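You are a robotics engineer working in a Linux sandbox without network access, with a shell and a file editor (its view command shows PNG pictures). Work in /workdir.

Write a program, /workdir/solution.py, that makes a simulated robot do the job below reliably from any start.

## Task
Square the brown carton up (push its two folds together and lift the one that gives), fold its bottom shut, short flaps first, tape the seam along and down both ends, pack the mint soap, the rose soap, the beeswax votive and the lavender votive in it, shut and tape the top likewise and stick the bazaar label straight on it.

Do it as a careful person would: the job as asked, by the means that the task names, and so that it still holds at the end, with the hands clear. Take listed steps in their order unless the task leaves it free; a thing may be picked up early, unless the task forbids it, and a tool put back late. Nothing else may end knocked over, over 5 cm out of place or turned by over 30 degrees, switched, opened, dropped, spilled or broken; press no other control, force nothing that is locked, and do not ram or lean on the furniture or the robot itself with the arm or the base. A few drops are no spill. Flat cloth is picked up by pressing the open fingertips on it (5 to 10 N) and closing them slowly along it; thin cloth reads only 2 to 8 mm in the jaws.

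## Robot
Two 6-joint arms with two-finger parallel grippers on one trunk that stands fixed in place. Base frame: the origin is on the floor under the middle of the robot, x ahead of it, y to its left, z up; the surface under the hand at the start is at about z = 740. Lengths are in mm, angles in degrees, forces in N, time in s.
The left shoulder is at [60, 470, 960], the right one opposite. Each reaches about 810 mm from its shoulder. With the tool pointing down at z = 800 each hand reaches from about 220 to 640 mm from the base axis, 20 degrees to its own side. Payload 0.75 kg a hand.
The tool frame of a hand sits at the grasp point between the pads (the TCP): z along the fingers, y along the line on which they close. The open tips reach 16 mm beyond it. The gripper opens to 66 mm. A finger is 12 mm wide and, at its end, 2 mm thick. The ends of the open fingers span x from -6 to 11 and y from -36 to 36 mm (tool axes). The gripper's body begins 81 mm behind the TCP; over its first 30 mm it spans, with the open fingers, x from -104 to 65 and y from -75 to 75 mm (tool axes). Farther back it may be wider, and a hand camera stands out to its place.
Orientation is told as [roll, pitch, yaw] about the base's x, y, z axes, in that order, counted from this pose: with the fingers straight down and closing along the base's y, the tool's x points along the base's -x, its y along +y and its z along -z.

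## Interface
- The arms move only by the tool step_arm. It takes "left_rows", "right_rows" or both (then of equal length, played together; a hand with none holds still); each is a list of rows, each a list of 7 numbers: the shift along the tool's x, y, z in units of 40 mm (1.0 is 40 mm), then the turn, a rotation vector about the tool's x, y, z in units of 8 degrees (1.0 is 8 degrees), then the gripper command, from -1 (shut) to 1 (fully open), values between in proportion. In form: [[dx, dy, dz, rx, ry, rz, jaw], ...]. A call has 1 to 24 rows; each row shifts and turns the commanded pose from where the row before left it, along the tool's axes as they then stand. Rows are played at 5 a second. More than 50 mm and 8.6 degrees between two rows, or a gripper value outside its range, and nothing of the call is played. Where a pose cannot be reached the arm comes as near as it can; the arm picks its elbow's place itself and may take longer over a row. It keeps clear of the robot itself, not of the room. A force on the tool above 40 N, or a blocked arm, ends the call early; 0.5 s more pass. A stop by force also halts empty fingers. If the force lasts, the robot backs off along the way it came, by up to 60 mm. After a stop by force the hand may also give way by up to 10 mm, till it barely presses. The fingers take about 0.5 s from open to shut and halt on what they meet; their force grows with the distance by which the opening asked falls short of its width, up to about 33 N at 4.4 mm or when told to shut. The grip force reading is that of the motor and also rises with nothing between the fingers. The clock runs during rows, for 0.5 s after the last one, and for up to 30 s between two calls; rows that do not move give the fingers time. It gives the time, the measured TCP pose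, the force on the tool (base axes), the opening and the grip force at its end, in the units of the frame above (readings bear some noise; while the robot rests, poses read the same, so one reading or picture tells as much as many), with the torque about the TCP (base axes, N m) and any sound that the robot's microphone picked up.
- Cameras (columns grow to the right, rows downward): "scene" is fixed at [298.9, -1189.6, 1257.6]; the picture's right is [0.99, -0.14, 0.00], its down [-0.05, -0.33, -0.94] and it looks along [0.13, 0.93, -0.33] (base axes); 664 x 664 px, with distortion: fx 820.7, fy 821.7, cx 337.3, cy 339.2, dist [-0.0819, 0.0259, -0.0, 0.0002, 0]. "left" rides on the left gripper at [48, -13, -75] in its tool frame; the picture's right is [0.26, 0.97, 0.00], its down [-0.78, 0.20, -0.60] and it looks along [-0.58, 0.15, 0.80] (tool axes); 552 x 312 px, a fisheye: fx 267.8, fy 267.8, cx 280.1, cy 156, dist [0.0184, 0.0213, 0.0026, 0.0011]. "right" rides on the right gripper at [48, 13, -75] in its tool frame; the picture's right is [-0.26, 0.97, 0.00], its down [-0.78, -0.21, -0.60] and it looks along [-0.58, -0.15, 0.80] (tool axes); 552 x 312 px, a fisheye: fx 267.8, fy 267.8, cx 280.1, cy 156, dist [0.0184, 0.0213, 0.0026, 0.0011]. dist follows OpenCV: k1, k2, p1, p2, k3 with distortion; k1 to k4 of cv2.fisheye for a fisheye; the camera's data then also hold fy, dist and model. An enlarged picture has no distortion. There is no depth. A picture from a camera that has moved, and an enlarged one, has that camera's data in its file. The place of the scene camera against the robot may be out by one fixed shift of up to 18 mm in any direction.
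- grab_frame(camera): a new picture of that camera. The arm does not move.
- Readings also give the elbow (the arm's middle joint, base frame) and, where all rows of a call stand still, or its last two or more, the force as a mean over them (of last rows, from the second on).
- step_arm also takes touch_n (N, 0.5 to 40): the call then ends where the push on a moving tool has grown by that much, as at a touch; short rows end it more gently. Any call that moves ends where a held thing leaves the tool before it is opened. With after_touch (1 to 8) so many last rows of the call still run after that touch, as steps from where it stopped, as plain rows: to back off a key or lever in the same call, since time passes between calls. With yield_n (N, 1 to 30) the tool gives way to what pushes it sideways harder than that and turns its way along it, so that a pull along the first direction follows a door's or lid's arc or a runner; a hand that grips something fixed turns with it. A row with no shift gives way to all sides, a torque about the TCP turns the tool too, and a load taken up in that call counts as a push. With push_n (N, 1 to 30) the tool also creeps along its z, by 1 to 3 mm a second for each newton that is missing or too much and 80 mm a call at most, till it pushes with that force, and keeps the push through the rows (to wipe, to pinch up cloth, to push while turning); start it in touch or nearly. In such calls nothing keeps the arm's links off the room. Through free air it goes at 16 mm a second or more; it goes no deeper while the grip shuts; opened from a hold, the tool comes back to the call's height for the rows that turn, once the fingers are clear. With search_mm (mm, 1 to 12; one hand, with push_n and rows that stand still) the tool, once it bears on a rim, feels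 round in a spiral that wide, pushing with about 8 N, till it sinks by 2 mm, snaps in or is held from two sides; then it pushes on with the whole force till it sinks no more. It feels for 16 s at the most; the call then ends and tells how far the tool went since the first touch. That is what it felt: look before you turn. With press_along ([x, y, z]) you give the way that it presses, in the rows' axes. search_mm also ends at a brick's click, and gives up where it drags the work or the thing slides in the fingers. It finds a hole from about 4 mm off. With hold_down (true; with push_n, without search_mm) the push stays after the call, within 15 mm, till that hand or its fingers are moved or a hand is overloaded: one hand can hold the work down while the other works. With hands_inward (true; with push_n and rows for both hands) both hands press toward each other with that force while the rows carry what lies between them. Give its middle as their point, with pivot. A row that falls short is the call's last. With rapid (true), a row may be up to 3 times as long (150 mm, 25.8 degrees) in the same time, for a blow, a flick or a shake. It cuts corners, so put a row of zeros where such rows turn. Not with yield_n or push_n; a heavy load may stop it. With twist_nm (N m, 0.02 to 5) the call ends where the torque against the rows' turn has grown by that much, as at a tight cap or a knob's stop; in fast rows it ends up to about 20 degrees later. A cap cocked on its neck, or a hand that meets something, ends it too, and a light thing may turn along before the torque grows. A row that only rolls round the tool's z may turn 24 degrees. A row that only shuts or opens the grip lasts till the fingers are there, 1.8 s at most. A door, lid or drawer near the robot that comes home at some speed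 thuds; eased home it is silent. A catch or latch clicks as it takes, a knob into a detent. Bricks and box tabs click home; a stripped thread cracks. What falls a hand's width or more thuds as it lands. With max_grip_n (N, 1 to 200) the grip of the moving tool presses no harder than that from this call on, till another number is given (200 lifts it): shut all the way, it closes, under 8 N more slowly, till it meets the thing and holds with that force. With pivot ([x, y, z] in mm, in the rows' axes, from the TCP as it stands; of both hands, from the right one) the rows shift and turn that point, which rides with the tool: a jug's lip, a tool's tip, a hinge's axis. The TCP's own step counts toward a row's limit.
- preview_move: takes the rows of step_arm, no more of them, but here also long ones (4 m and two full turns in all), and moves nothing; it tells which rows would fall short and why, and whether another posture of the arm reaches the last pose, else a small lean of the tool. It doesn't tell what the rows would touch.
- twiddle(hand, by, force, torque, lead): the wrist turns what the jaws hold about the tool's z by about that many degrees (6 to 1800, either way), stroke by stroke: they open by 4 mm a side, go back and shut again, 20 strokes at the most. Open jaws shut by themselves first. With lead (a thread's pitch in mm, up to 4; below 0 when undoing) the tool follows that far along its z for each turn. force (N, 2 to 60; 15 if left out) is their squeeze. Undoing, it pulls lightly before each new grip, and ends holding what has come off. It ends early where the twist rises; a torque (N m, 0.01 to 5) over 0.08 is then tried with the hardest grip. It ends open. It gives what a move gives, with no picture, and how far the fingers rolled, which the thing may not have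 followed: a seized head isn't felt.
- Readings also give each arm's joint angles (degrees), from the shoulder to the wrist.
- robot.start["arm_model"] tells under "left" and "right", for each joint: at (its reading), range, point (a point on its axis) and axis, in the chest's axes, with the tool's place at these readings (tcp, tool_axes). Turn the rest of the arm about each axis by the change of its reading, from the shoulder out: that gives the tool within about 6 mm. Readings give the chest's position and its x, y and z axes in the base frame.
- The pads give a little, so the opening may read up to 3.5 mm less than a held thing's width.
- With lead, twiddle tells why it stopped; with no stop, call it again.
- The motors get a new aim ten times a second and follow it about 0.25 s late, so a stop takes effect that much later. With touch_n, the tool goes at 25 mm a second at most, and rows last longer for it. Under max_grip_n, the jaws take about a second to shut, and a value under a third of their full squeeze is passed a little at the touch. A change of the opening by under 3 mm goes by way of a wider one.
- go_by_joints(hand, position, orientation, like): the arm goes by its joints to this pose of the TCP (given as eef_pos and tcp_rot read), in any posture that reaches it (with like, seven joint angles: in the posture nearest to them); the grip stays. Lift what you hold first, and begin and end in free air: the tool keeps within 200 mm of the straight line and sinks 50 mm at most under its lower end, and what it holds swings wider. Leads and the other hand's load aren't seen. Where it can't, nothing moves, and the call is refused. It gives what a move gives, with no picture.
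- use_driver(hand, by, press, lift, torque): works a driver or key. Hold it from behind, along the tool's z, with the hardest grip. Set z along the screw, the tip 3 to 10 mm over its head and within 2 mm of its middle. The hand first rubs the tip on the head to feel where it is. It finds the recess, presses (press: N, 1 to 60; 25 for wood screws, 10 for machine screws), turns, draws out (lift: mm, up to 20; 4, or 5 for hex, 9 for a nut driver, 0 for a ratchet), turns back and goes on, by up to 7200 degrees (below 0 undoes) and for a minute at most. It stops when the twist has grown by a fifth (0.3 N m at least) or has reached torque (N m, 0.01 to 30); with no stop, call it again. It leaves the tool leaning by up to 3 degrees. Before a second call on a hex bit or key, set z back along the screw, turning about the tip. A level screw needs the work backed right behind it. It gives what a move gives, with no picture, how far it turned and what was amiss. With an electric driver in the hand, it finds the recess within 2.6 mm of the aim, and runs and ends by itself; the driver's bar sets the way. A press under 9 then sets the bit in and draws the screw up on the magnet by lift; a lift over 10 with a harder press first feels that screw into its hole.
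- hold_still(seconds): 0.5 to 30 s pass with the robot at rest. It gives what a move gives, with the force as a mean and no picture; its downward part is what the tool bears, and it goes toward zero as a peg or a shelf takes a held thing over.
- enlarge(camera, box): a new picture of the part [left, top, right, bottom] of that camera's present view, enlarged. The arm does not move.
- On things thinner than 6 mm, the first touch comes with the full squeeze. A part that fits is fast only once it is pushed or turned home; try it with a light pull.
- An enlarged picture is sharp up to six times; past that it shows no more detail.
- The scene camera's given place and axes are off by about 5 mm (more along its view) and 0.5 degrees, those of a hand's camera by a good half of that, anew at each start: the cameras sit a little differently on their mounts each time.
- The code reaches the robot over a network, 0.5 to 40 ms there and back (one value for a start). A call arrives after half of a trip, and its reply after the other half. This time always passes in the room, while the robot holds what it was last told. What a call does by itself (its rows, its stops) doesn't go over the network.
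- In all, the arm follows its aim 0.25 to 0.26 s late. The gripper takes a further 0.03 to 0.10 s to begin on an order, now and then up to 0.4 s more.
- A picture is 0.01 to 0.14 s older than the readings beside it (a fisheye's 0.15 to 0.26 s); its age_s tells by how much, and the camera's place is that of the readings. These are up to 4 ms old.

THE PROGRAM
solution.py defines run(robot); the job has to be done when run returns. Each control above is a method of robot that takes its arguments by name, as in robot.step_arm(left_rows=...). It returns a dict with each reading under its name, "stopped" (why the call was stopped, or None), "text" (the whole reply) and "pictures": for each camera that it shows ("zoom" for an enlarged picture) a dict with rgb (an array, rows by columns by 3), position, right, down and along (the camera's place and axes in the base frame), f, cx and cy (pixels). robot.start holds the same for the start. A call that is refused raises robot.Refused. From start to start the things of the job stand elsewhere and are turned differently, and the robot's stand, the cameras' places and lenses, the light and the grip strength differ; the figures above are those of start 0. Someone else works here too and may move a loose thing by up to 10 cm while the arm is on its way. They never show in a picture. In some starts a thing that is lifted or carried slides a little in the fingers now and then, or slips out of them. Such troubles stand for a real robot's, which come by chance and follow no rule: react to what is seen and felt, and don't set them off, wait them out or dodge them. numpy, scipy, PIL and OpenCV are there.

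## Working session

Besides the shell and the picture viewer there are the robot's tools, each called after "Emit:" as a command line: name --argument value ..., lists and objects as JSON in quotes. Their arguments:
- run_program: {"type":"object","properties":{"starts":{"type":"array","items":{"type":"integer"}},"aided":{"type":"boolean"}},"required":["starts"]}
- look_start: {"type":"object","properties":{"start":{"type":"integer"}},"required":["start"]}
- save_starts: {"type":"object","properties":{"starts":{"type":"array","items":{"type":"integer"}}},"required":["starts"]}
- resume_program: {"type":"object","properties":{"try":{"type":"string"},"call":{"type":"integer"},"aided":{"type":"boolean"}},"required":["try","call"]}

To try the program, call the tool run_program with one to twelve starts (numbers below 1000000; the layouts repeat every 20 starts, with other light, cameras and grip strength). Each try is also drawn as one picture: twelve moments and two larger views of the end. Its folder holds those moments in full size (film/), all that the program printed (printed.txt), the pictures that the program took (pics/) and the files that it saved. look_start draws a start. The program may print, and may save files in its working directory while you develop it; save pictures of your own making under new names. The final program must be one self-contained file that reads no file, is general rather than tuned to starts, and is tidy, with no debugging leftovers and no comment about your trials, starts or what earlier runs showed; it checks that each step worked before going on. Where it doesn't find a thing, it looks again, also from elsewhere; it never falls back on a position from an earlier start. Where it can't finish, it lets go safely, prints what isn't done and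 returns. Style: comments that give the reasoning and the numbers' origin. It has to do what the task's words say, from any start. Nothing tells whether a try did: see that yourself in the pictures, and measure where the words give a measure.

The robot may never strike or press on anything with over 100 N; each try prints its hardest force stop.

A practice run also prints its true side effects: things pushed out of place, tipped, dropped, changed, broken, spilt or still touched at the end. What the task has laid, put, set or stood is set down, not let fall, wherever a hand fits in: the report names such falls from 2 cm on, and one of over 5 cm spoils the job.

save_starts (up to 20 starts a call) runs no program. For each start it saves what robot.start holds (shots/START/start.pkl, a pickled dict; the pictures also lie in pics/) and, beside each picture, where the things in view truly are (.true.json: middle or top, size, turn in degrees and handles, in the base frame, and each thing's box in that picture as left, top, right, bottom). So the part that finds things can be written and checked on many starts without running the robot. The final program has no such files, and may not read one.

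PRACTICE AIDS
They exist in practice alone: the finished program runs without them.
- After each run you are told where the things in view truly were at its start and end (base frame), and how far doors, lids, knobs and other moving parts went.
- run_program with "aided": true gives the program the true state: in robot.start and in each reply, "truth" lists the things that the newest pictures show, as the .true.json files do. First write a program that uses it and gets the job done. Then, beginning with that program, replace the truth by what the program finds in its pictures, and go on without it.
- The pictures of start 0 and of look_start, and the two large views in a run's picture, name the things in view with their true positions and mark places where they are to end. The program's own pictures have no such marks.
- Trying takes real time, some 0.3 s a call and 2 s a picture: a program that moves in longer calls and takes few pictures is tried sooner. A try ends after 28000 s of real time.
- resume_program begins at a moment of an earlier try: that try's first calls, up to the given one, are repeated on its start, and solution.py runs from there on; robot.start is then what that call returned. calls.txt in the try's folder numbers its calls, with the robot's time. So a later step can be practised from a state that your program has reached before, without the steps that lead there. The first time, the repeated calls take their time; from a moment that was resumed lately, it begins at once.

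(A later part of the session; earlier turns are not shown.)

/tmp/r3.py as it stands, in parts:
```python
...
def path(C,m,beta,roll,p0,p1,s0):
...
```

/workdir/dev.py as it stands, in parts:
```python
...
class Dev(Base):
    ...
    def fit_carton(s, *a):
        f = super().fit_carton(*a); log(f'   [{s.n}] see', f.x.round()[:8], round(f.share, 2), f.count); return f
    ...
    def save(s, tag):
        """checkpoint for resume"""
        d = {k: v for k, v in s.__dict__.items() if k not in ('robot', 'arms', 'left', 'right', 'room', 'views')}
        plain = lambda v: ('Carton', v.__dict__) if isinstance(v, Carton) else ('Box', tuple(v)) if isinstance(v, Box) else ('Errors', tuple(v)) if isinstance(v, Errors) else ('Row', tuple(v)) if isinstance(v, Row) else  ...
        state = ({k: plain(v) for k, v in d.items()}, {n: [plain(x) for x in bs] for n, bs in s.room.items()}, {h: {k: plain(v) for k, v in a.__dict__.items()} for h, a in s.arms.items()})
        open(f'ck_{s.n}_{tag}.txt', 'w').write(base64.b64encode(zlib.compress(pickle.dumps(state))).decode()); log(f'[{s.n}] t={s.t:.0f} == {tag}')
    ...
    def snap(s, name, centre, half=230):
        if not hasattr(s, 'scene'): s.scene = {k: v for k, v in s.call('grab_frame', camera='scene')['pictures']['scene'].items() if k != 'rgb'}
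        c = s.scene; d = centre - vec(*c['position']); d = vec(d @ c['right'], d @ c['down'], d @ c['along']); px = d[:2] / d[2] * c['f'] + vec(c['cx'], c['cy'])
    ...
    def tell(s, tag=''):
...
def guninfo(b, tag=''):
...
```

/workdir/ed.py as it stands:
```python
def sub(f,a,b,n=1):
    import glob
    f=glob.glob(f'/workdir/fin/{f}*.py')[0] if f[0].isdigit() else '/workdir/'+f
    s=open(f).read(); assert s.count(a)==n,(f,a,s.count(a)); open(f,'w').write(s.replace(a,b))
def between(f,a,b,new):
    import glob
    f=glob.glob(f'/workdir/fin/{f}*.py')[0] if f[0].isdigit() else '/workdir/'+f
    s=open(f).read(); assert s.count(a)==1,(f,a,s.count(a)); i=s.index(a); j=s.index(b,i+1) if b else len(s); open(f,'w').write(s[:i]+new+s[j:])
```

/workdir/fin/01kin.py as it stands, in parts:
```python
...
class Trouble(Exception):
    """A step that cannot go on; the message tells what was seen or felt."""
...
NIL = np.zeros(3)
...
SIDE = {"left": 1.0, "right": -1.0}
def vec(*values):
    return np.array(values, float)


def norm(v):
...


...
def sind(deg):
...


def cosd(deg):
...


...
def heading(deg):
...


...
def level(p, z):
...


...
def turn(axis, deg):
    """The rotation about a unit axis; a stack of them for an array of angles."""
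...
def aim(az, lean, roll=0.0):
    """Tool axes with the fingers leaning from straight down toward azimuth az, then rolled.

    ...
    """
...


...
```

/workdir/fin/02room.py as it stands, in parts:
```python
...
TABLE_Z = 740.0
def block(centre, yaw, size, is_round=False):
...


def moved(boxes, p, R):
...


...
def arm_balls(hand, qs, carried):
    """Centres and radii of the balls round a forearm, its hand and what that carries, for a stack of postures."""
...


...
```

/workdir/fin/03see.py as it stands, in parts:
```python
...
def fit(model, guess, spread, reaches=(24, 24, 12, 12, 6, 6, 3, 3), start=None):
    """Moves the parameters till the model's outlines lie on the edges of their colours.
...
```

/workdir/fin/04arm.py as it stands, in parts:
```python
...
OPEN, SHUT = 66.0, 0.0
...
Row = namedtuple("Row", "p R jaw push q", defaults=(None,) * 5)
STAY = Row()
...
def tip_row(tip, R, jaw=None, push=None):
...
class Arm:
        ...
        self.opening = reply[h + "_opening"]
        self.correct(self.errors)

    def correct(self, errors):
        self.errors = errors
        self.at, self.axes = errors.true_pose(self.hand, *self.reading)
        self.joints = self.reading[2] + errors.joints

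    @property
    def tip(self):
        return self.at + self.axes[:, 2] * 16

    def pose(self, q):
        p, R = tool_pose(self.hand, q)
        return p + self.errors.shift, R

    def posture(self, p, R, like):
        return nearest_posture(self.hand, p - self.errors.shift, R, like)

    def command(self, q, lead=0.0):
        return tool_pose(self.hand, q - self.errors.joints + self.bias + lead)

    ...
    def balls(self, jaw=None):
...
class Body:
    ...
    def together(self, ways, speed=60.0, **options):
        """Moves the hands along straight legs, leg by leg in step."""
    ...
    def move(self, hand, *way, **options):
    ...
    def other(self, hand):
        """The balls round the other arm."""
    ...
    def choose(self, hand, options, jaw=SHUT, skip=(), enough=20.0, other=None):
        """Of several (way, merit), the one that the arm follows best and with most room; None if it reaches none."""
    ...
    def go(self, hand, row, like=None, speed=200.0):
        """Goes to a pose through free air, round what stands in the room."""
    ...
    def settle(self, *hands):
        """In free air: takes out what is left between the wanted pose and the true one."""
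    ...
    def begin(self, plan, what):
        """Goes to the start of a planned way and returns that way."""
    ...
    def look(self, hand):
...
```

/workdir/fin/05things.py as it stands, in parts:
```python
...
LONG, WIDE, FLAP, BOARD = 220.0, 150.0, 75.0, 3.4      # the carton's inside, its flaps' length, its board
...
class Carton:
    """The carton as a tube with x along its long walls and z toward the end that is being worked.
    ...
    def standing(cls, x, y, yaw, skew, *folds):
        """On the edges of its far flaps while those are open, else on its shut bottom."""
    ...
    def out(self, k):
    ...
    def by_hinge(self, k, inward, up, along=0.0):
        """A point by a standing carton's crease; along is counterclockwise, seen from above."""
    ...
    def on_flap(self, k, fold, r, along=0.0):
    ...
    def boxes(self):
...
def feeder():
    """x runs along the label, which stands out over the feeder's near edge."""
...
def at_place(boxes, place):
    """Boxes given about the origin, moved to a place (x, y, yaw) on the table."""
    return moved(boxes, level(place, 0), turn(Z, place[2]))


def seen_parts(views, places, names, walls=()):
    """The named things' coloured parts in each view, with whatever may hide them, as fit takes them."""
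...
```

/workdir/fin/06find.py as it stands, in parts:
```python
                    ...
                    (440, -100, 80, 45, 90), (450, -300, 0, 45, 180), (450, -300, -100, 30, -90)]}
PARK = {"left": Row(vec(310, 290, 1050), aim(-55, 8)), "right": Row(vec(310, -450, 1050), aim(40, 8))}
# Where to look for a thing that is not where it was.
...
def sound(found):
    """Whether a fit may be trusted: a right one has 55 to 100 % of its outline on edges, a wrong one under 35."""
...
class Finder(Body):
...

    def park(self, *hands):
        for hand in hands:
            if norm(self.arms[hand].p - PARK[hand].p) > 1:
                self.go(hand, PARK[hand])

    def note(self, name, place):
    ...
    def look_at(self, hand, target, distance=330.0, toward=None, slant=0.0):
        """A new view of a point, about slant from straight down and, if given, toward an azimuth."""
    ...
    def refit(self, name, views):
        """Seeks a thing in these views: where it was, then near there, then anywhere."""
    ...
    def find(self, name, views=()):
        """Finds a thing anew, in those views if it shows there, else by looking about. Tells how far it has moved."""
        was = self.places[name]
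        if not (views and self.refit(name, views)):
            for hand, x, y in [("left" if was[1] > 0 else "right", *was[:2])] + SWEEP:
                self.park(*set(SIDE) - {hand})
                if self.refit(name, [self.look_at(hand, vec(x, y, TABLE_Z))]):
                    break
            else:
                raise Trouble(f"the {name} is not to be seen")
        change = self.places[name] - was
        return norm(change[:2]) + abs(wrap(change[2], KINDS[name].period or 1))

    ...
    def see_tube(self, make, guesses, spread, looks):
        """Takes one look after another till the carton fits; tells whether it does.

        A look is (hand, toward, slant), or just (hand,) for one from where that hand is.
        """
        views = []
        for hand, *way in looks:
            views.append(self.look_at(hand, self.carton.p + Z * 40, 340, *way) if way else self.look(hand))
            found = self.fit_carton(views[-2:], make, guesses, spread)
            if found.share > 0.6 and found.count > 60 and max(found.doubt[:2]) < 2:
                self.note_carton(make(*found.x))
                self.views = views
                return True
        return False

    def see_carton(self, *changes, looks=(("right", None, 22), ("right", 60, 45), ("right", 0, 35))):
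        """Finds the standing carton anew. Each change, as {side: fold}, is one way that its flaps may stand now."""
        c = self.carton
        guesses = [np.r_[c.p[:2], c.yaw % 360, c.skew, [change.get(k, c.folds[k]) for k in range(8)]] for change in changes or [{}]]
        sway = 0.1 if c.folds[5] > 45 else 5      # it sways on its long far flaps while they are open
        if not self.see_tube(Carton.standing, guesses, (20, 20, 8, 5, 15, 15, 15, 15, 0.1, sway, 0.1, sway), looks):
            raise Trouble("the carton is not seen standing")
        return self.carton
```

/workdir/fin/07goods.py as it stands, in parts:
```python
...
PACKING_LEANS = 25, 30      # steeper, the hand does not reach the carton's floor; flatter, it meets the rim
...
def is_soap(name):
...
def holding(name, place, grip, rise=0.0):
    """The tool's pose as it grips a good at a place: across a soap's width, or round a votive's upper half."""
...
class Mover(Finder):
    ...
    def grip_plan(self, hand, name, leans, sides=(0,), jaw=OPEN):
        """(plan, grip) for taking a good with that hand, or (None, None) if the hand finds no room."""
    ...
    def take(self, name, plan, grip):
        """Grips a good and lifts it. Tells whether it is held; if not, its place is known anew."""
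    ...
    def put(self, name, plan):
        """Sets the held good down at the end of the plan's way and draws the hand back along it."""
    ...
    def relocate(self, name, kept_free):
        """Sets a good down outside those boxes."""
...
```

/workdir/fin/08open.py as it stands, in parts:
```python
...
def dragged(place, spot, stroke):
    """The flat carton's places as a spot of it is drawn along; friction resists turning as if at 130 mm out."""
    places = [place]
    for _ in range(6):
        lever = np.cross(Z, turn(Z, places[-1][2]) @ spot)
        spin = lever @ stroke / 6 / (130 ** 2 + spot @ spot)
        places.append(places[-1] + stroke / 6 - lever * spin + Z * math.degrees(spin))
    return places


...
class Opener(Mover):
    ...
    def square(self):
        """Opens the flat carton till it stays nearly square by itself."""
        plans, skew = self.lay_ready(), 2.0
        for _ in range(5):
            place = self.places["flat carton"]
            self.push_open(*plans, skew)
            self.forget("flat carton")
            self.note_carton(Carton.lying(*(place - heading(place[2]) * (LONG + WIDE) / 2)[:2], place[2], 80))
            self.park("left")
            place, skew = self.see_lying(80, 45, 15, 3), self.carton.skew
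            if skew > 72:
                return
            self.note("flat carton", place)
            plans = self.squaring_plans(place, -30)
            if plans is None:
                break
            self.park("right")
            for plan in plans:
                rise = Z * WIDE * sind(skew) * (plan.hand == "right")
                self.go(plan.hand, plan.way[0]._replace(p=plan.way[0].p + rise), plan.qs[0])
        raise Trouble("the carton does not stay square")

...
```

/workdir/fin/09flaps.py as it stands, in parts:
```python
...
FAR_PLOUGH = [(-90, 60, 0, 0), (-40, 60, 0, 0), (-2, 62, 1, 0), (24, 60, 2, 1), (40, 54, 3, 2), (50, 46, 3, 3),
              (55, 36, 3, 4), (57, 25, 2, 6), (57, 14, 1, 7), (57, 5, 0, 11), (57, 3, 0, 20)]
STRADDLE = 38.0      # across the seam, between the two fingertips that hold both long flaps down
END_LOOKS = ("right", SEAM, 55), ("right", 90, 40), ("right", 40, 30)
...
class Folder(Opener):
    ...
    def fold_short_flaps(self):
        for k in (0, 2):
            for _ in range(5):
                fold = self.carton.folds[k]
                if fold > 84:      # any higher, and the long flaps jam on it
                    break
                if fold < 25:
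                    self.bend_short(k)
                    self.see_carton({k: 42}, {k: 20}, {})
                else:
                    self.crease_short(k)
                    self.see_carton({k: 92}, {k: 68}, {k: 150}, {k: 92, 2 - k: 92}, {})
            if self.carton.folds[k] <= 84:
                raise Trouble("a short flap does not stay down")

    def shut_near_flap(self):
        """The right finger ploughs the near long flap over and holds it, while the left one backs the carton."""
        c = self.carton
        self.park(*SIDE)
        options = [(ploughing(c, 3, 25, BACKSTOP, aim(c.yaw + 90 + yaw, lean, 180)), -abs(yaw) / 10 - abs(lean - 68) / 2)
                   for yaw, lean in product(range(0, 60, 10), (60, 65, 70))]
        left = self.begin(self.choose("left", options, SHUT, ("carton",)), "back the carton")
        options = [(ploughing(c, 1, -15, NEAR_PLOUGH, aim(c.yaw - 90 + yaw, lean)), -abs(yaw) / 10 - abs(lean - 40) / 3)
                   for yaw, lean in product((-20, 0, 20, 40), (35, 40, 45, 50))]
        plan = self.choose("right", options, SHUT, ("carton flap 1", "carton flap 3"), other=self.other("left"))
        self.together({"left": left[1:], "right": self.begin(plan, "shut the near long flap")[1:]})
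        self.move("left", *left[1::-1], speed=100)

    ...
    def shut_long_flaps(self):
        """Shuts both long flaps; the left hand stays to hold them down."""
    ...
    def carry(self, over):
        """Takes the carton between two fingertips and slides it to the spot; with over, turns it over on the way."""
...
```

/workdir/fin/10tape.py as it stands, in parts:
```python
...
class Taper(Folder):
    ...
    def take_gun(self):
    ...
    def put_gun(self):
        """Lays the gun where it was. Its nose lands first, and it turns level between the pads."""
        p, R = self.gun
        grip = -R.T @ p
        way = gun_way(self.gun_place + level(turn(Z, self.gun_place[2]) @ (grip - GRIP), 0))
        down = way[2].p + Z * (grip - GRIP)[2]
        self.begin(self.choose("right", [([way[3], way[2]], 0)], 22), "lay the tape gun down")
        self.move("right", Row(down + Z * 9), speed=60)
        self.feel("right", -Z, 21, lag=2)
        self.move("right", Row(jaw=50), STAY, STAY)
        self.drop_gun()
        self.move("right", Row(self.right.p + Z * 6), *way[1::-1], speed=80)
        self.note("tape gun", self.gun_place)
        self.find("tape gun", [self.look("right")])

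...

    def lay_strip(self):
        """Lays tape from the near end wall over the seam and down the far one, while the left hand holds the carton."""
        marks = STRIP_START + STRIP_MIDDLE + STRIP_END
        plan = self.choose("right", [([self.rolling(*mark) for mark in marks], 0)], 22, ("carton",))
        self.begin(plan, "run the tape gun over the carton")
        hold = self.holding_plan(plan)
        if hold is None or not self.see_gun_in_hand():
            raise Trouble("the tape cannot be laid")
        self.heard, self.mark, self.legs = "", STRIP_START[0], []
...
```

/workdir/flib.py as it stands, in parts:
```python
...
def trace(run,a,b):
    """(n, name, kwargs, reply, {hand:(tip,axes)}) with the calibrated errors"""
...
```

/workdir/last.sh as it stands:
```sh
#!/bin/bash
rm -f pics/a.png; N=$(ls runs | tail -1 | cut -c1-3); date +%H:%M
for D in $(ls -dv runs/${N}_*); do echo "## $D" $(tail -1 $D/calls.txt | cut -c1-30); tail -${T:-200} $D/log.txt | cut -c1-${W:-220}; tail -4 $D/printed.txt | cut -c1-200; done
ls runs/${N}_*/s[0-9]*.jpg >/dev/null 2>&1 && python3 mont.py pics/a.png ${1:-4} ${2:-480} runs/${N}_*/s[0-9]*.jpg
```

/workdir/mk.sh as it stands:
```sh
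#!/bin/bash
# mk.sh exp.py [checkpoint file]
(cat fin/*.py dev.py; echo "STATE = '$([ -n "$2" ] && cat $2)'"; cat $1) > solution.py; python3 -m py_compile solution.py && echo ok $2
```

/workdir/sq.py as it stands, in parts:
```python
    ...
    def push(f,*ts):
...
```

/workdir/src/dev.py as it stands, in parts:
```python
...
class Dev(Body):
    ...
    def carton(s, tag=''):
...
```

View /workdir/pics/a.png

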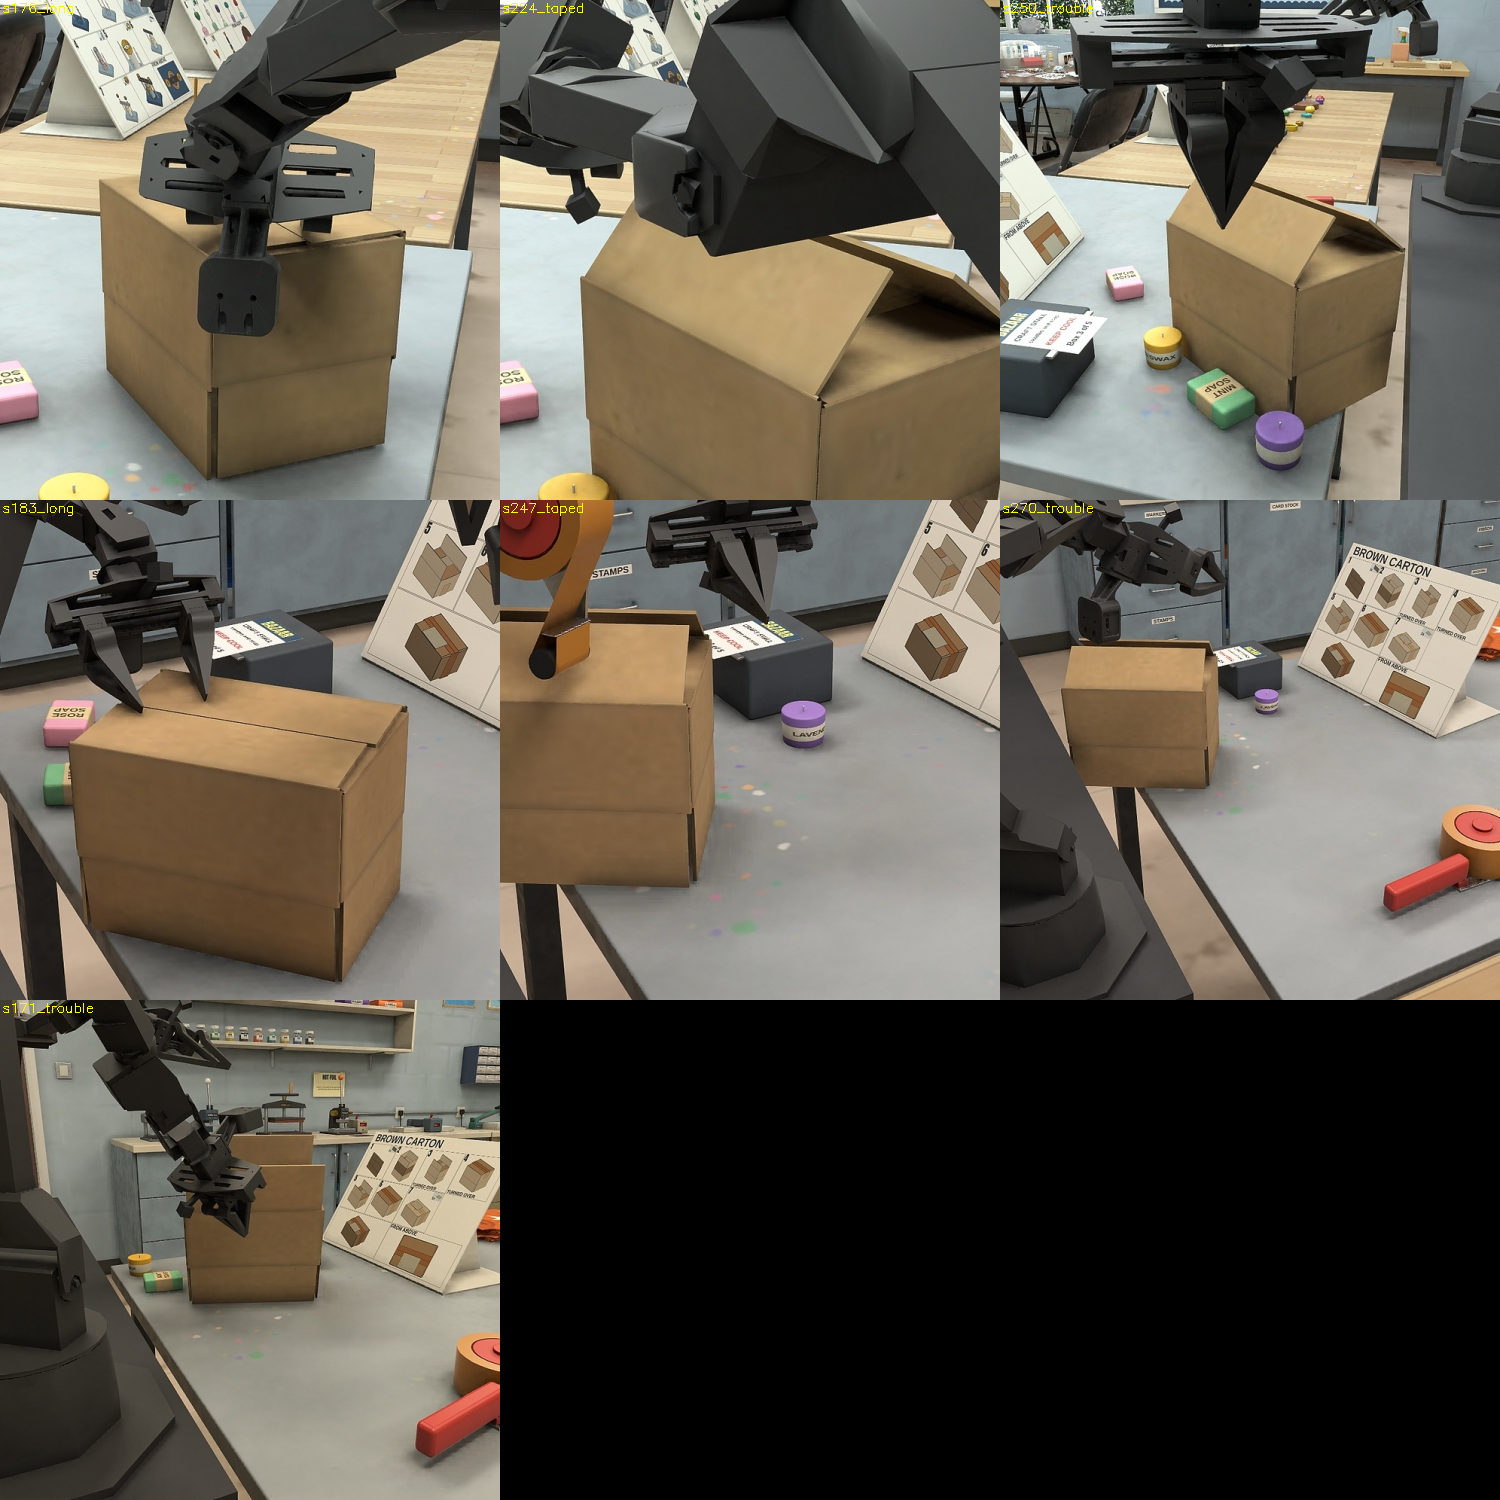

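```bash
cd /workdir && cat > /tmp/a2.py <<'E'
import sys; sys.path.insert(0,'/workdir')
from flib import *
for run,a,b,x in (('072_start2',167,180,(404,-192,135)),('072_start1',158,173,(406,-190,131))):
  c=Carton.standing(*x,88,*[0]*8)
  for n,name,k,r,o in trace(run,a,b):
    tip,ax=o['left']; j=r['left_opening']/2*ax[:,1]
    T={t['name']:t for t in r.get('truth') or []}
    print(n,len(k.get('left_rows',[])),len(k.get('right_rows',[])),'tips',(tip+j-c.top)@c.R,(tip-j-c.top)@c.R,'right',(o['right'][0]-c.top)@c.R,T.get('brown carton inside',{}).get('centre'),[T.get(f'brown carton {x} bottom flap',{}).get('now') for x in('front','back')])
E
python3 /tmp/a2.py
python3 - <<'E'
from ed import *
sub('09','other=self.other("left"))\n        self.together','other=self.other("right"))\n        self.together')
sub('06','''            if norm(self.arms[hand].p - PARK[hand].p) > 1:
''','''            if not self.parked(hand) and not self.arms[hand].busy:
''')
sub('06','''    def park(self, *hands):
''','''    def parked(self, hand):
        return norm(self.arms[hand].p - PARK[hand].p) < 1

    def park(self, *hands):
''')
sub('06','''                self.park(*set(SIDE) - {hand})
                if self.refit(''','''                hand = "right" if self.left.busy else hand
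                self.park(*set(SIDE) - {hand})
                if self.refit(''')
sub('06','Row(vec(310, 290, 1050), aim(-55, 8))','Row(vec(320, 240, 1090), aim(-70, 22))')
sub('06','''        views = []
        for hand, *way in looks:
            views.append(self.look_at(hand, self.carton.p + Z * 40, 340, *way) if way else self.look(hand))
            found = self.fit_carton(views[-2:], make, guesses, spread)
''','''        views = [self.look("left")] if self.parked("left") else []
        for hand, *way in looks:
            views.append(self.look_at(hand, self.carton.p + Z * 40, 340, *way) if way else self.look(hand))
            found = self.fit_carton(views[-2:], make, guesses, spread)
''')
sub('04','''    def pose(self, q):
''','''    @property
    def busy(self):
        return self.push.any() or len(self.load) > 0

    def pose(self, q):
''')
sub('09','if fold < 25:','if fold < 34:')
sub('09','self.see_carton({k: 42}, {k: 20}, {})','self.see_carton({k: 42}, {k: 25}, {})')
sub('09','for _ in range(5):\n                fold','for _ in range(6):\n                fold')
sub('06','(("right", None, 22), ("right", 60, 45), ("right", 0, 35))','(("right", 40, 25), ("right", 80, 45), ("right", 0, 35))')
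E
```

```text
167 21 0 tips [  75.2 -136.2   57.3] [  36.1 -173.2   57. ] right [20.3 23.9  5.8] None [90.3, -1.3]
168 5 0 tips [ 75.1 -88.2  52.1] [  36.5 -125.1   51.7] right [20.3 23.9  5.8] None [90.3, 0.9]
169 4 0 tips [ 71.4 -73.2  52.1] [  34.3 -111.5   51.9] right [20.2 24.1  5.7] None [90.3, 13.4]
170 4 0 tips [ 70.8 -27.6  55.9] [ 33.6 -65.8  56.4] right [20.4 24.6  5.7] None [90.3, 43.7]
171 2 0 tips [77.   4.1 52.1] [ 38.4 -33.6  51.9] right [20.5 24.6  5.6] None [90.3, 42.0]
172 1 0 tips [77.1 10.6 45.7] [ 37.8 -27.2  46.3] right [20.6 24.6  5.7] None [90.3, 48.8]
173 1 0 tips [79.4 17.5 35.4] [ 39.5 -20.   36.1] right [20.5 24.5  5.7] None [90.3, 59.6]
174 1 0 tips [80.9 16.6 18.4] [ 41.3 -19.9  18.7] right [20.5 24.5  5.7] None [90.3, 73.3]
175 1 0 tips [80.5  9.6  7.2] [ 40.9 -26.8   7.7] right [20.5 24.5  5.7] None [90.3, 82.6]
176 1 0 tips [80.   8.8  0.8] [ 40.8 -28.    0.9] right [20.4 24.5  5.7] None [90.3, 89.8]
177 1 0 tips [79.7  8.8  0.3] [ 40.7 -28.3   0. ] right [20.4 24.5  5.6] None [90.4, 90.3]
178 0 6 tips [80.   9.9  0.7] [ 41.  -27.1   0.4] right [22.3 26.1 63.1] None [90.3, 90.3]
179 0 24 tips [79.9 10.   0.7] [ 40.9 -27.1   0.4] right [-173.2  -10.2  138.5] None [90.3, 90.3]
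180 0 2 tips [79.9 10.   0.7] [ 40.9 -27.1   0.4] right [-179.6   -8.8  142.9] None [90.3, 90.3]
158 22 0 tips [  72.6 -129.3   63.3] [  46.3 -167.2   63.6] right [16.5 26.3  5.8] None [90.4, -1.3]
159 1 0 tips [  71.9 -128.4   60.8] [  45.6 -166.4   60.4] right [16.5 26.3  5.8] None [90.4, -1.3]
160 1 0 tips [  71.1 -131.2   58.9] [  45.  -169.3   58.7] right [16.6 26.3  5.8] None [90.4, -1.3]
161 5 0 tips [ 70.9 -83.1  52. ] [  44.6 -121.1   51.6] right [16.6 26.3  5.8] None [90.4, 0.6]
162 4 0 tips [ 66.1 -71.4  52.5] [  41.4 -109.8   52.5] right [16.4 26.5  5.8] None [90.4, 11.2]
163 4 0 tips [69.5 -0.7 58. ] [ 43.3 -39.3  57.9] right [16.5 26.7  5.7] None [90.4, 34.1]
164 1 0 tips [69.2  3.2 54.6] [ 43.  -34.7  54.6] right [16.4 26.8  5.7] None [90.4, 38.7]
165 1 0 tips [70.  11.5 47.3] [ 43.3 -27.   47.4] right [16.7 26.7  5.5] None [90.4, 47.8]
166 1 0 tips [70.6 18.2 37.5] [ 44.1 -19.8  37.8] right [16.7 26.7  5.6] None [90.4, 58.1]
167 1 0 tips [73.7 21.2 19.6] [ 46.7 -16.4  19.7] right [16.6 26.8  5.6] None [90.4, 73.9]
168 1 0 tips [72.  11.5  8.4] [ 45.3 -26.2   8.7] right [16.6 26.8  5.6] None [90.4, 83.2]
169 1 0 tips [71.2 11.5  2.3] [ 44.7 -26.3   2.3] right [16.6 26.8  5.5] None [90.4, 90.3]
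170 1 0 tips [70.4 12.7  2.2] [ 44.  -25.2   2.3] right [16.5 26.9  5.4] None [90.5, 90.4]
171 0 6 tips [70.4 13.8  2.3] [ 44.2 -24.    2.4] right [16.8 29.4 60. ] None [90.5, 90.4]
172 0 24 tips [70.3 14.   2.3] [ 44.1 -23.8   2.4] right [-172.7  -22.3  137.2] None [90.5, 90.4]
173 0 2 tips [70.3 14.   2.3] [ 44.1 -23.8   2.4] right [-178.2  -20.9  141.8] None [90.5, 90.4]
```

```bash
cd /workdir && python3 - <<'E'
from ed import *
sub('09','(57, 14, 1, 7), (57, 5, 0, 11), (57, 3, 0, 20)','(59, 14, 2, 7), (61, 5, 1, 11), (61, 3, 0, 20)')
E
cat > exp.py <<'E'
@guarded
def run(b):
    b.see_carton(looks=END_LOOKS); b.tell('shut'); b.stage='gun'
    b.take_gun(); guninfo(b); del b.gun_fit; b.save('gun'); b.stage='tape'
    b.lay_strip(); guninfo(b); del b.gun_fit; b.snap('taped',b.carton.p+Z*30,200); b.save('taped'); b.stage='put'
    b.put_gun(); b.park('left'); b.see_carton(looks=END_LOOKS); b.tell('taped'); b.park('right'); b.see_carton(looks=(('left',-47,55),('left',-60,40))); b.save('put')
E
./mk.sh exp.py runs/072_start2/ck_183_shut.txt
```

```text
ok runs/072_start2/ck_183_shut.txt
```

Emit:
resume_program --try "072_start2" --call 183 --aided true

```text
start 2: the program ran to its end; ended at 584 s after 75 calls; force stops 0; side effects: none; picture: runs/073_start2/film.png
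truly, at the start (base frame, mm): mint soap middle [350.0, 62.0, 753.0], turned 69.0 degrees; brown carton inside top [445.0, -126.0, 818.0], turned -109.0 degrees; rose soap middle [384.0, 198.0, 753.0], turned 153.0 degrees; beeswax votive middle [492.0, 93.0, 758.0], turned -67.0 degrees; lavender votive middle [605.0, 75.0, 758.0], turned 20.0 degrees; bazaar label middle [592.0, 201.0, 815.0], turned -86.0 degrees; brown carton front bottom flap middle [403.0, -112.0, 742.0], turned to 0.0 degrees (shut 90.0, open 0.0); brown carton left bottom flap middle [418.0, -80.0, 748.0], turned to 0.0 degrees (shut 90.0, open 0.0); brown carton back bottom flap middle [355.0, -254.0, 751.0], turned to 0.0 degrees (shut 90.0, open 0.0); brown carton left wall middle [498.0, -107.0, 748.0], turned to 2.0 degrees (shut 90.0, open 0.0); brown carton right bottom flap middle [347.0, -288.0, 744.0], turned to -0.0 degrees (shut 90.0, open 0.0); brown carton back wall middle [439.0, -282.0, 751.0], turned to 178.0 degrees (shut 90.0, open 0.0); brown carton right wall middle [428.0, -316.0, 744.0], turned to 2.0 degrees (shut 90.0, open 0.0); brown carton left top flap middle [579.0, -134.0, 748.0], turned to 0.0 degrees (shut 90.0, open 0.0); brown carton front top flap middle [571.0, -169.0, 742.0], turned to 0.0 degrees (shut 90.0, open 0.0); brown carton back top flap middle [523.0, -311.0, 751.0], turned to 0.0 degrees (shut 90.0, open 0.0)
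truly, at the end (base frame, mm): brown carton middle [276.0, -51.0, 862.0], turned -90.0 degrees; mint soap middle [348.0, 78.0, 753.0], turned 85.0 degrees; brown carton inside top [351.0, -51.0, 909.0], turned -90.0 degrees; rose soap middle [384.0, 198.0, 753.0], turned 153.0 degrees; beeswax votive middle [458.0, 140.0, 758.0], turned -60.0 degrees; lavender votive middle [605.0, 75.0, 758.0], turned 20.0 degrees; bazaar label middle [592.0, 201.0, 815.0], turned -86.0 degrees; brown carton right bottom flap middle [356.0, -143.0, 925.0], turned to 69.1 degrees (shut 90.0, open 0.0); brown carton back bottom flap middle [452.0, -81.0, 944.0], turned to -46.7 degrees (shut 90.0, open 0.0); brown carton front bottom flap middle [259.0, -51.0, 948.0], turned to -21.7 degrees (shut 90.0, open 0.0); brown carton right wall middle [351.0, -178.0, 864.0], turned to 78.7 degrees (shut 90.0, open 0.0); brown carton left bottom flap middle [344.0, 14.0, 931.0], turned to 58.0 degrees (shut 90.0, open 0.0); brown carton left wall middle [352.0, 46.0, 864.0], turned to 78.7 degrees (shut 90.0, open 0.0); brown carton back wall middle [427.0, -81.0, 866.0], turned to 101.3 degrees (shut 90.0, open 0.0); brown carton right top flap middle [353.0, -178.0, 779.0], turned to -0.1 degrees (shut 90.0, open 0.0); brown carton left top flap middle [354.0, 46.0, 779.0], turned to 0.6 degrees (shut 90.0, open 0.0)
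truly, parts that move: brown carton front bottom flap turns from 90 (shut) to 0 (open) degrees: 0 at the start, -47.3 to 1.5 on the way, -21.7 at the end; brown carton left bottom flap turns from 90 (shut) to 0 (open) degrees: 0 at the start, -0.5 to 103.6 on the way, 58 at the end; brown carton back bottom flap turns from 90 (shut) to 0 (open) degrees: 0 at the start, -81 to 4.4 on the way, -46.7 at the end; brown carton left wall turns from 90 (shut) to 0 (open) degrees: 2 at the start, 2 to 127.8 on the way, 78.7 at the end; brown carton right bottom flap turns from 90 (shut) to 0 (open) degrees: -0 at the start, -1.9 to 167 on the way, 69.1 at the end; brown carton back wall turns from 90 (shut) to 0 (open) degrees: 178 at the start, 52.2 to 178 on the way, 101.3 at the end; brown carton right wall turns from 90 (shut) to 0 (open) degrees: 2 at the start, 2 to 127.8 on the way, 78.7 at the end; brown carton left top flap turns from 90 (shut) to 0 (open) degrees: 0 at the start, 0 to 0.6 on the way, 0.6 at the end
```

```bash
cd /workdir && W=200 ./last.sh 3 500
```

```text
23:46
## runs/073_start2 258 583.7 s enlarge
   [185] see [ 422. -137.  145.   83.   99.   86.   83.   88.] 0.62 97
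[185] t=414 shut | inside nan -42.0 tilt nan walls [87.4, 87.4, 92.6] bottom [103.3, 87.3, 1.3, -4.1] top [0.2, -0.0, -2.4, 0.5]
   [187] right grip the tape gun: gap 27 worth -8 az 6 lean 42
[198] gun  fresh True true in tool [ 34.8 -10.6  34.4] fit [ 36.7 -17.6  33.3] (array([-48.9, -17.7,  -7.9,  51.4,  -0.2,   0.1]), np.float64(0.7), 61) o 22.0
      {'centre': [604.0, -490.0, 832.0], 'size': [307.0, 125.0, 58.0], 'yaw': 5.0, 'tilt': 10, 'foot_top_z': [777.0, 888.0], 'handles': [[514.0, -515.0, 849.0]]}
[198] t=441 == gun
   [198] right run the tape gun over the carton: gap 19 worth -15 az 73 lean 41
[229] gun  fresh True true in tool [ 40.5 -24.   38.3] fit [ 35.  -18.1  33.2] (array([-47.8, -18. ,  -6.8,  51.6,  -0.2,  -0.2]), np.float64(0.62), 51) o 21.9
      {'centre': [268.0, -31.0, 1113.0], 'size': [307.0, 125.0, 58.0], 'yaw': -36.0, 'tilt': 90, 'foot_top_z': [953.0, 1272.0], 'handles': [[210.0, 11.0, 1175.0]]}
[230] t=501 == taped
   [230] right lay the tape gun down: gap -85 worth -284 az 5 lean 42
   [252] see [ 339. -115.  145.   86.  100.   89.   71.   97.] 0.26 60
   [255] see [ 384. -100.  169.   89.   99.   77.   81.   88.] 0.26 84
   [257] see [ 397. -106.  170.   90.   99.   72.   84.   83.] 0.34 115
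[257] TROUBLE put the carton is not seen standing
```

```bash
cd /workdir && python3 - <<'E'
from ed import *
sub('05','''    """Boxes given about the origin, moved to a place (x, y, yaw) on the table."""
    return moved(boxes, level(place, 0), turn(Z, place[2]))''','''    """Boxes given about the origin, moved to a place: x, y, yaw and, unless it is on the table, a rise."""
    return moved(boxes, level(place, sum(place[3:])), turn(Z, place[2]))''')
sub('10','''    def lay_strip(self):''','''    def seal(self):
        """Shuts the long flaps and tapes them."""
        self.shut_long_flaps()
        self.take_gun()
        self.lay_strip()
        self.put_gun()
        self.park("left")
        folds = self.see_carton({}, {1: 50, 3: 50}, looks=END_LOOKS).folds
        if min(folds[1], folds[3]) < 78:
            raise Trouble("the tape does not hold the flaps")

    def lay_strip(self):''')
sub('10','''"lay the tape gun down")''','''"lay the tape gun down")''')
sub('10','''[([way[3], way[2]], 0)], 22), "lay''','''[([way[3]], 0)], 22), "lay''')
sub('06','found.share > 0.6 and','found.share > 0.68 and')
E
cat > fin/11pack.py <<'E'


# ---------------------------------------------------------------- packing

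FLOOR = 2 * BOARD      # the carton's floor over the table
FLARE = -18.0          # the gripper's bracket needs the long flaps to lean out by this much
# Places (along, across) from the carton's middle. They leave a finger's room between the goods,
# and keep them clear of the short flaps as those are creased.
SLOTS = {"mint soap": (35, 30), "rose soap": (-35, -30), "beeswax votive": (-25, 43), "lavender votive": (25, -43)}


def spreading(c, k, along, R):
    """A fingertip's way to bend a long flap outward, 55 from its crease, which resists with 0.085 N a degree."""
    inside = [tip_row(c.by_hinge(k, 22, up, along), R, SHUT, NIL) for up in (110, 55)]
    arc = []
    for fold in (0, -14, -28, -42, -55, -28):
        normal = c.out(k) * cosd(fold) + Z * sind(fold)
        arc.append(tip_row(c.on_flap(k, fold, 55, along) - normal * 4, R, SHUT, normal * (1.2 - 0.085 * fold) * (0 < len(arc) < 5)))
    return inside + arc + [Row(arc[-1].p + Z * 70 - c.out(k) * 10, R, SHUT, NIL)]


class Packer(Taper):
    """Turns the carton upright and fills it."""

    def spread(self):
        """Both hands bend the long flaps outward against each other."""
        for _ in range(3):
            c, pairs = self.carton, []
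            if max(c.folds[1], c.folds[3]) < FLARE:
                return
            self.park(*SIDE)
            for along in (60, 40):
                plans, other = [], None
                for hand, k in (("left", 3), ("right", 1)):
                    axes = [aim(*way) for way in product(range(0, 360, 20), (10, 25, 40, 50), (0, 90, -90, 180))]
                    options = [(spreading(c, k, along * SIDE[hand], R), 0) for R in axes if R[:, 2] @ c.out(k) > -0.12]
                    plans.append(self.choose(hand, options, SHUT, (f"carton flap {k}",), 15, other))
                    if plans[-1]:
                        points, radii = arm_balls(hand, plans[-1].qs[3], self.arms[hand].balls(SHUT))
                        other = points[0], radii
                pairs += [plans] * all(plans)
            plans = max(pairs, key=lambda pair: pair[0].worth + pair[1].worth, default=[None])
            self.together({hand: self.begin(plan, "spread the long flaps")[1:] for hand, plan in zip(SIDE, plans)})
            self.park("left")
            self.see_carton({1: -25, 3: -25}, {1: -10, 3: -10})
        if max(self.carton.folds[1], self.carton.folds[3]) > FLARE + 6:
            raise Trouble("the long flaps do not stay spread")

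    def packing_plan(self, name, grip):
        """The right hand's way into the carton, pointing across it and a little toward the nearest corner."""
        c, (along, across), options = self.carton, SLOTS[name], []
        spot = c.p + c.out(0) * along + c.out(3) * across
        for yaw in (6, 12, 18) if is_soap(name) else (5, 15, 25, 35):
            place = vec(*spot[:2], c.yaw - 90 * np.sign(across) + yaw * np.sign(along * across) - grip.turn)
            options.append(([holding(name, place, grip, 180), holding(name, place, grip, FLOOR)], -yaw / 10, place))
        load, self.right.load = self.right.load, np.zeros((0, 4))      # the good itself is meant to come close
        plan = self.choose("right", [option[:2] for option in options], 57, ("table",))
        self.right.load = load
        return plan, plan and next(place for way, _, place in options if way is plan.way)

    def see_packed(self, name, place):
        """Tells whether a good shows in the carton near that place."""
        for toward in (None, self.carton.yaw, self.carton.yaw - 90):
            view = self.look("right") if toward is None else self.look_at("right", level(place, TABLE_Z), 330, toward, 12)
            found = fit(lambda x: seen_parts([view], {**self.places, name: np.r_[x, FLOOR]}, [name], self.carton.boxes()),
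                        place, (15, 15, 15), (16, 10, 6, 4, 3))
            if sound(found):
                self.note(name, np.r_[found.x, FLOOR])
                return True
        return False

    def pack(self, name):
        round_carton = [block(self.carton.p, self.carton.yaw, (LONG + 110, WIDE + 170, 1))]
        for _ in range(6):
            plan, grip = self.grip_plan("right", name, PACKING_LEANS)
            if plan is None:
                self.relocate(name, round_carton)
            elif self.take(name, plan, grip):
                plan, place = self.packing_plan(name, grip)
                self.put(name, plan)
                if self.see_packed(name, place):
                    self.see_carton()
                    return
                self.note(name, place)
                self.find(name)
        raise Trouble(f"the {name} could not be packed")
E
cat > fin/12label.py <<'E'


# ---------------------------------------------------------------- the label

LABEL_Z, LABEL_LONG, LABEL_LEAN = 815.0, 114.0, 70.0
LABEL_ASIDE = 25.0      # the leaflet shows it lengthwise, a little to one side of the seam
LABEL_BITE = 16.0       # how far over its edge the fingertips go


def peeling(place, R):
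    """The way to pinch the label's free edge and to peel it up and back off its feeder."""
    d = heading(place[2])
    edge = level(place, LABEL_Z) - d * LABEL_LONG / 2
    marks = (-50, 40), (-15, 0), (LABEL_BITE, 0), (6, 15), (-20, 60), (-60, 130)
    return [tip_row(edge + d * along + Z * up, R) for along, up in marks]


class Labeller(Packer):
    """The left hand lays the label on; the right one rubs it down."""

    def on_top(self, along, up):
        return self.carton.top + self.carton.R @ vec(along, -LABEL_ASIDE, up)

    def label_plans(self):
        """(peeling, laying, the tool's axes against the label); a far label is pinched at a slant."""
        place, found = self.places["label"], []
        for roll, side in product((90, -90), range(-40, 41, 10)):
            R = aim(0, LABEL_LEAN, roll) @ turn(Y, side)
            # The label hangs down by 35 degrees, so its far end lands first, and the rest is rolled on.
            laying = [tip_row(self.on_top(along, up), turn(Z, self.carton.yaw + 180) @ R)
                      for along, up in ((30, 120), (30, 60), (37, 35), (43, 12), (70, 16), (95, 55))]
            plans = [self.choose("left", [(way, -abs(side) / 4)], 36, skip, 12)
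                     for way, skip in ((peeling(place, turn(Z, place[2]) @ R), ("label",)), (laying, ("carton flap",)))]
            if all(plans):
                found.append((*plans, R))
        if not found:
            raise Trouble("the left hand does not reach the label")
        return max(found, key=lambda each: min(each[0].worth, each[1].worth))

    def take_label(self):
        """Peels the label off; gives the plan for laying it."""
        self.park("right")
        for _ in range(3):
            self.find("label")
            peel, laying, R = self.label_plans()
            self.go("left", peel.way[0]._replace(jaw=36), peel.qs[0])
            if self.find("label", [self.look("left")]) > 12 or norm(self.left.p - peel.way[0].p) > 1:
                continue
            way = peeling(self.places["label"], turn(Z, self.places["label"][2]) @ R)
            self.move("left", way[1])
            self.settle("left")
            self.move("left", way[2], Row(jaw=SHUT), STAY, STAY, STAY, max_grip_n=200)
            self.move("left", *way[3:], speed=40)
            self.look("left")
            self.left.load = np.array([[*(Z * 16 + R.T @ vec(cosd(35), 0, -sind(35)) * far), 45] for far in (25, 55, 85)])
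            return laying
        raise Trouble("the label could not be taken")

    def rubbing_plan(self):
        options = [([tip_row(self.on_top(along, up), aim(self.carton.yaw + yaw, lean, roll), 44)
                     for along, up in ((-12, 70), (-12, 0), (-52, 0))], -abs(yaw) / 3)
                   for yaw, lean, roll in product((0, -15, -30), (15, 25, 35), (0, 180))]
        return self.choose("right", options, 44, ("carton",), other=self.other("right"))

    def stick_label(self):
        way = self.begin(self.take_label(), "lay the label on")
        self.move("left", way[1], speed=50)
        self.settle("left")
        self.move("left", *way[2:4], speed=40)
        self.left.load = np.zeros((0, 4))
        above, down, _ = self.begin(self.rubbing_plan(), "rub the label down")
        self.move("right", Row(down.p + Z * 12), down, Row(push=-Z * 7), STAY, speed=50)
        # The lower finger is glued to the label, and comes off only while that is held down.
        self.move("left", Row(jaw=16), STAY, STAY, *way[4:], speed=30)
        self.park("left")
        e = self.carton.R[:, 0]
        for end in (64, -42):
            self.move("right", Row(down.p + Z * 10), down, Row(push=-Z * 6), Row(down.p + e * end), STAY,
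                      Row(push=NIL), Row(down.p + e * end + Z * 30), speed=40)
        self.move("right", Row(above.p))
        self.see_carton()
E
cat > fin/13job.py <<'E'


# ---------------------------------------------------------------- the job

class Job(Labeller):
    def steps(self):
        return [("look the table over", self.survey),
                ("square the carton", self.square),
                ("stand it on end", self.stand_up),
                ("fold the bottom's short flaps", self.fold_short_flaps),
                ("shut and tape the bottom", self.seal),
                ("turn the carton over", lambda: self.carry(True)),
                ("spread the top's long flaps", self.spread),
                *((f"pack the {name}", lambda name=name: self.pack(name)) for name in SLOTS),
                ("fold the top's short flaps", self.fold_short_flaps),
                ("shut and tape the top", self.seal),
                ("stick the label on", self.stick_label),
                ("draw the hands back", lambda: self.park(*SIDE))]
E
cat > exp.py <<'E'
@guarded
def run(b):
    steps=b.steps(); first=getattr(b,'done',0)
    for i,(what,step) in list(enumerate(steps))[first:]:
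        b.stage=what; step(); b.done=i+1; b.__dict__.pop('gun_fit',None)
        if i: b.tell(what)
        if i in (4,10,12,13): b.snap(what[-6:].replace(' ',''),b.carton.p+Z*20,200)
        b.save(str(i))
E
./mk.sh exp.py; cat /tmp/t3.py | head -40
```

```text
ok
exec(open('/workdir/flib.py').read())
st=pickle.load(open('/workdir/shots/0/start.pkl','rb'))
class M: start=st
G={15:((538,-579,5),(238,138)),19:((560,-601,11),(288,183)),13:((504,-451,10),(290,340))}
def setup(s,cls):
    b=cls(M); P=true_places(truth(s))
    if s<10: V=load_views(f'066_start{s}',cal(s)[1]); P.update(true_places(V[-1].info['truth'])); b.edges=table_edges(V)
    else: P['tape gun']=vec(*G[s][0]); b.edges=G[s][1]
    for n in P: b.note(n,P[n])
    for h in SIDE: a=b.arms[h]; a.q=a.posture(PARK[h].p,PARK[h].R,a.q)
    return b
if __name__=='__main__':
  for s in map(int,sys.argv[1:]):
    b=setup(s,Opener); t0=time.time(); here=b.places['flat carton']
    place,plans=b.squaring_place(); behind=-level(plans[0].way[0].R[:,2],0)
    kf=[block(b.spot,SEAM,(LONG+90,WIDE+90,1)),flat_outline(place,10),block(plans[2]+unit(behind)*80,azimuth(behind),(160,75,1))]
    conf=[n for n in GOODS if apart(footprint(b.room[n]),kf).min()<0]
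    print(s,here,'->',place if place is not here else 'same',[(round(p.gap),round(p.worth)) for p in plans[:2]],conf,round(time.time()-t0,1))
    for n in GOODS:
        t0=time.time()
        try: p,g=b.any_grip_plan(n); r=b.grip_plan('right',n,PACKING_LEANS)[0]; print('     ',n[:4],p.hand[0],tuple(g),round(p.gap),round(p.worth),'direct' if r else '',b.free_spots(n,kf)[:1] if n in conf else '',round(time.time()-t0,1))
        except Trouble as e: print('     ',e)
```

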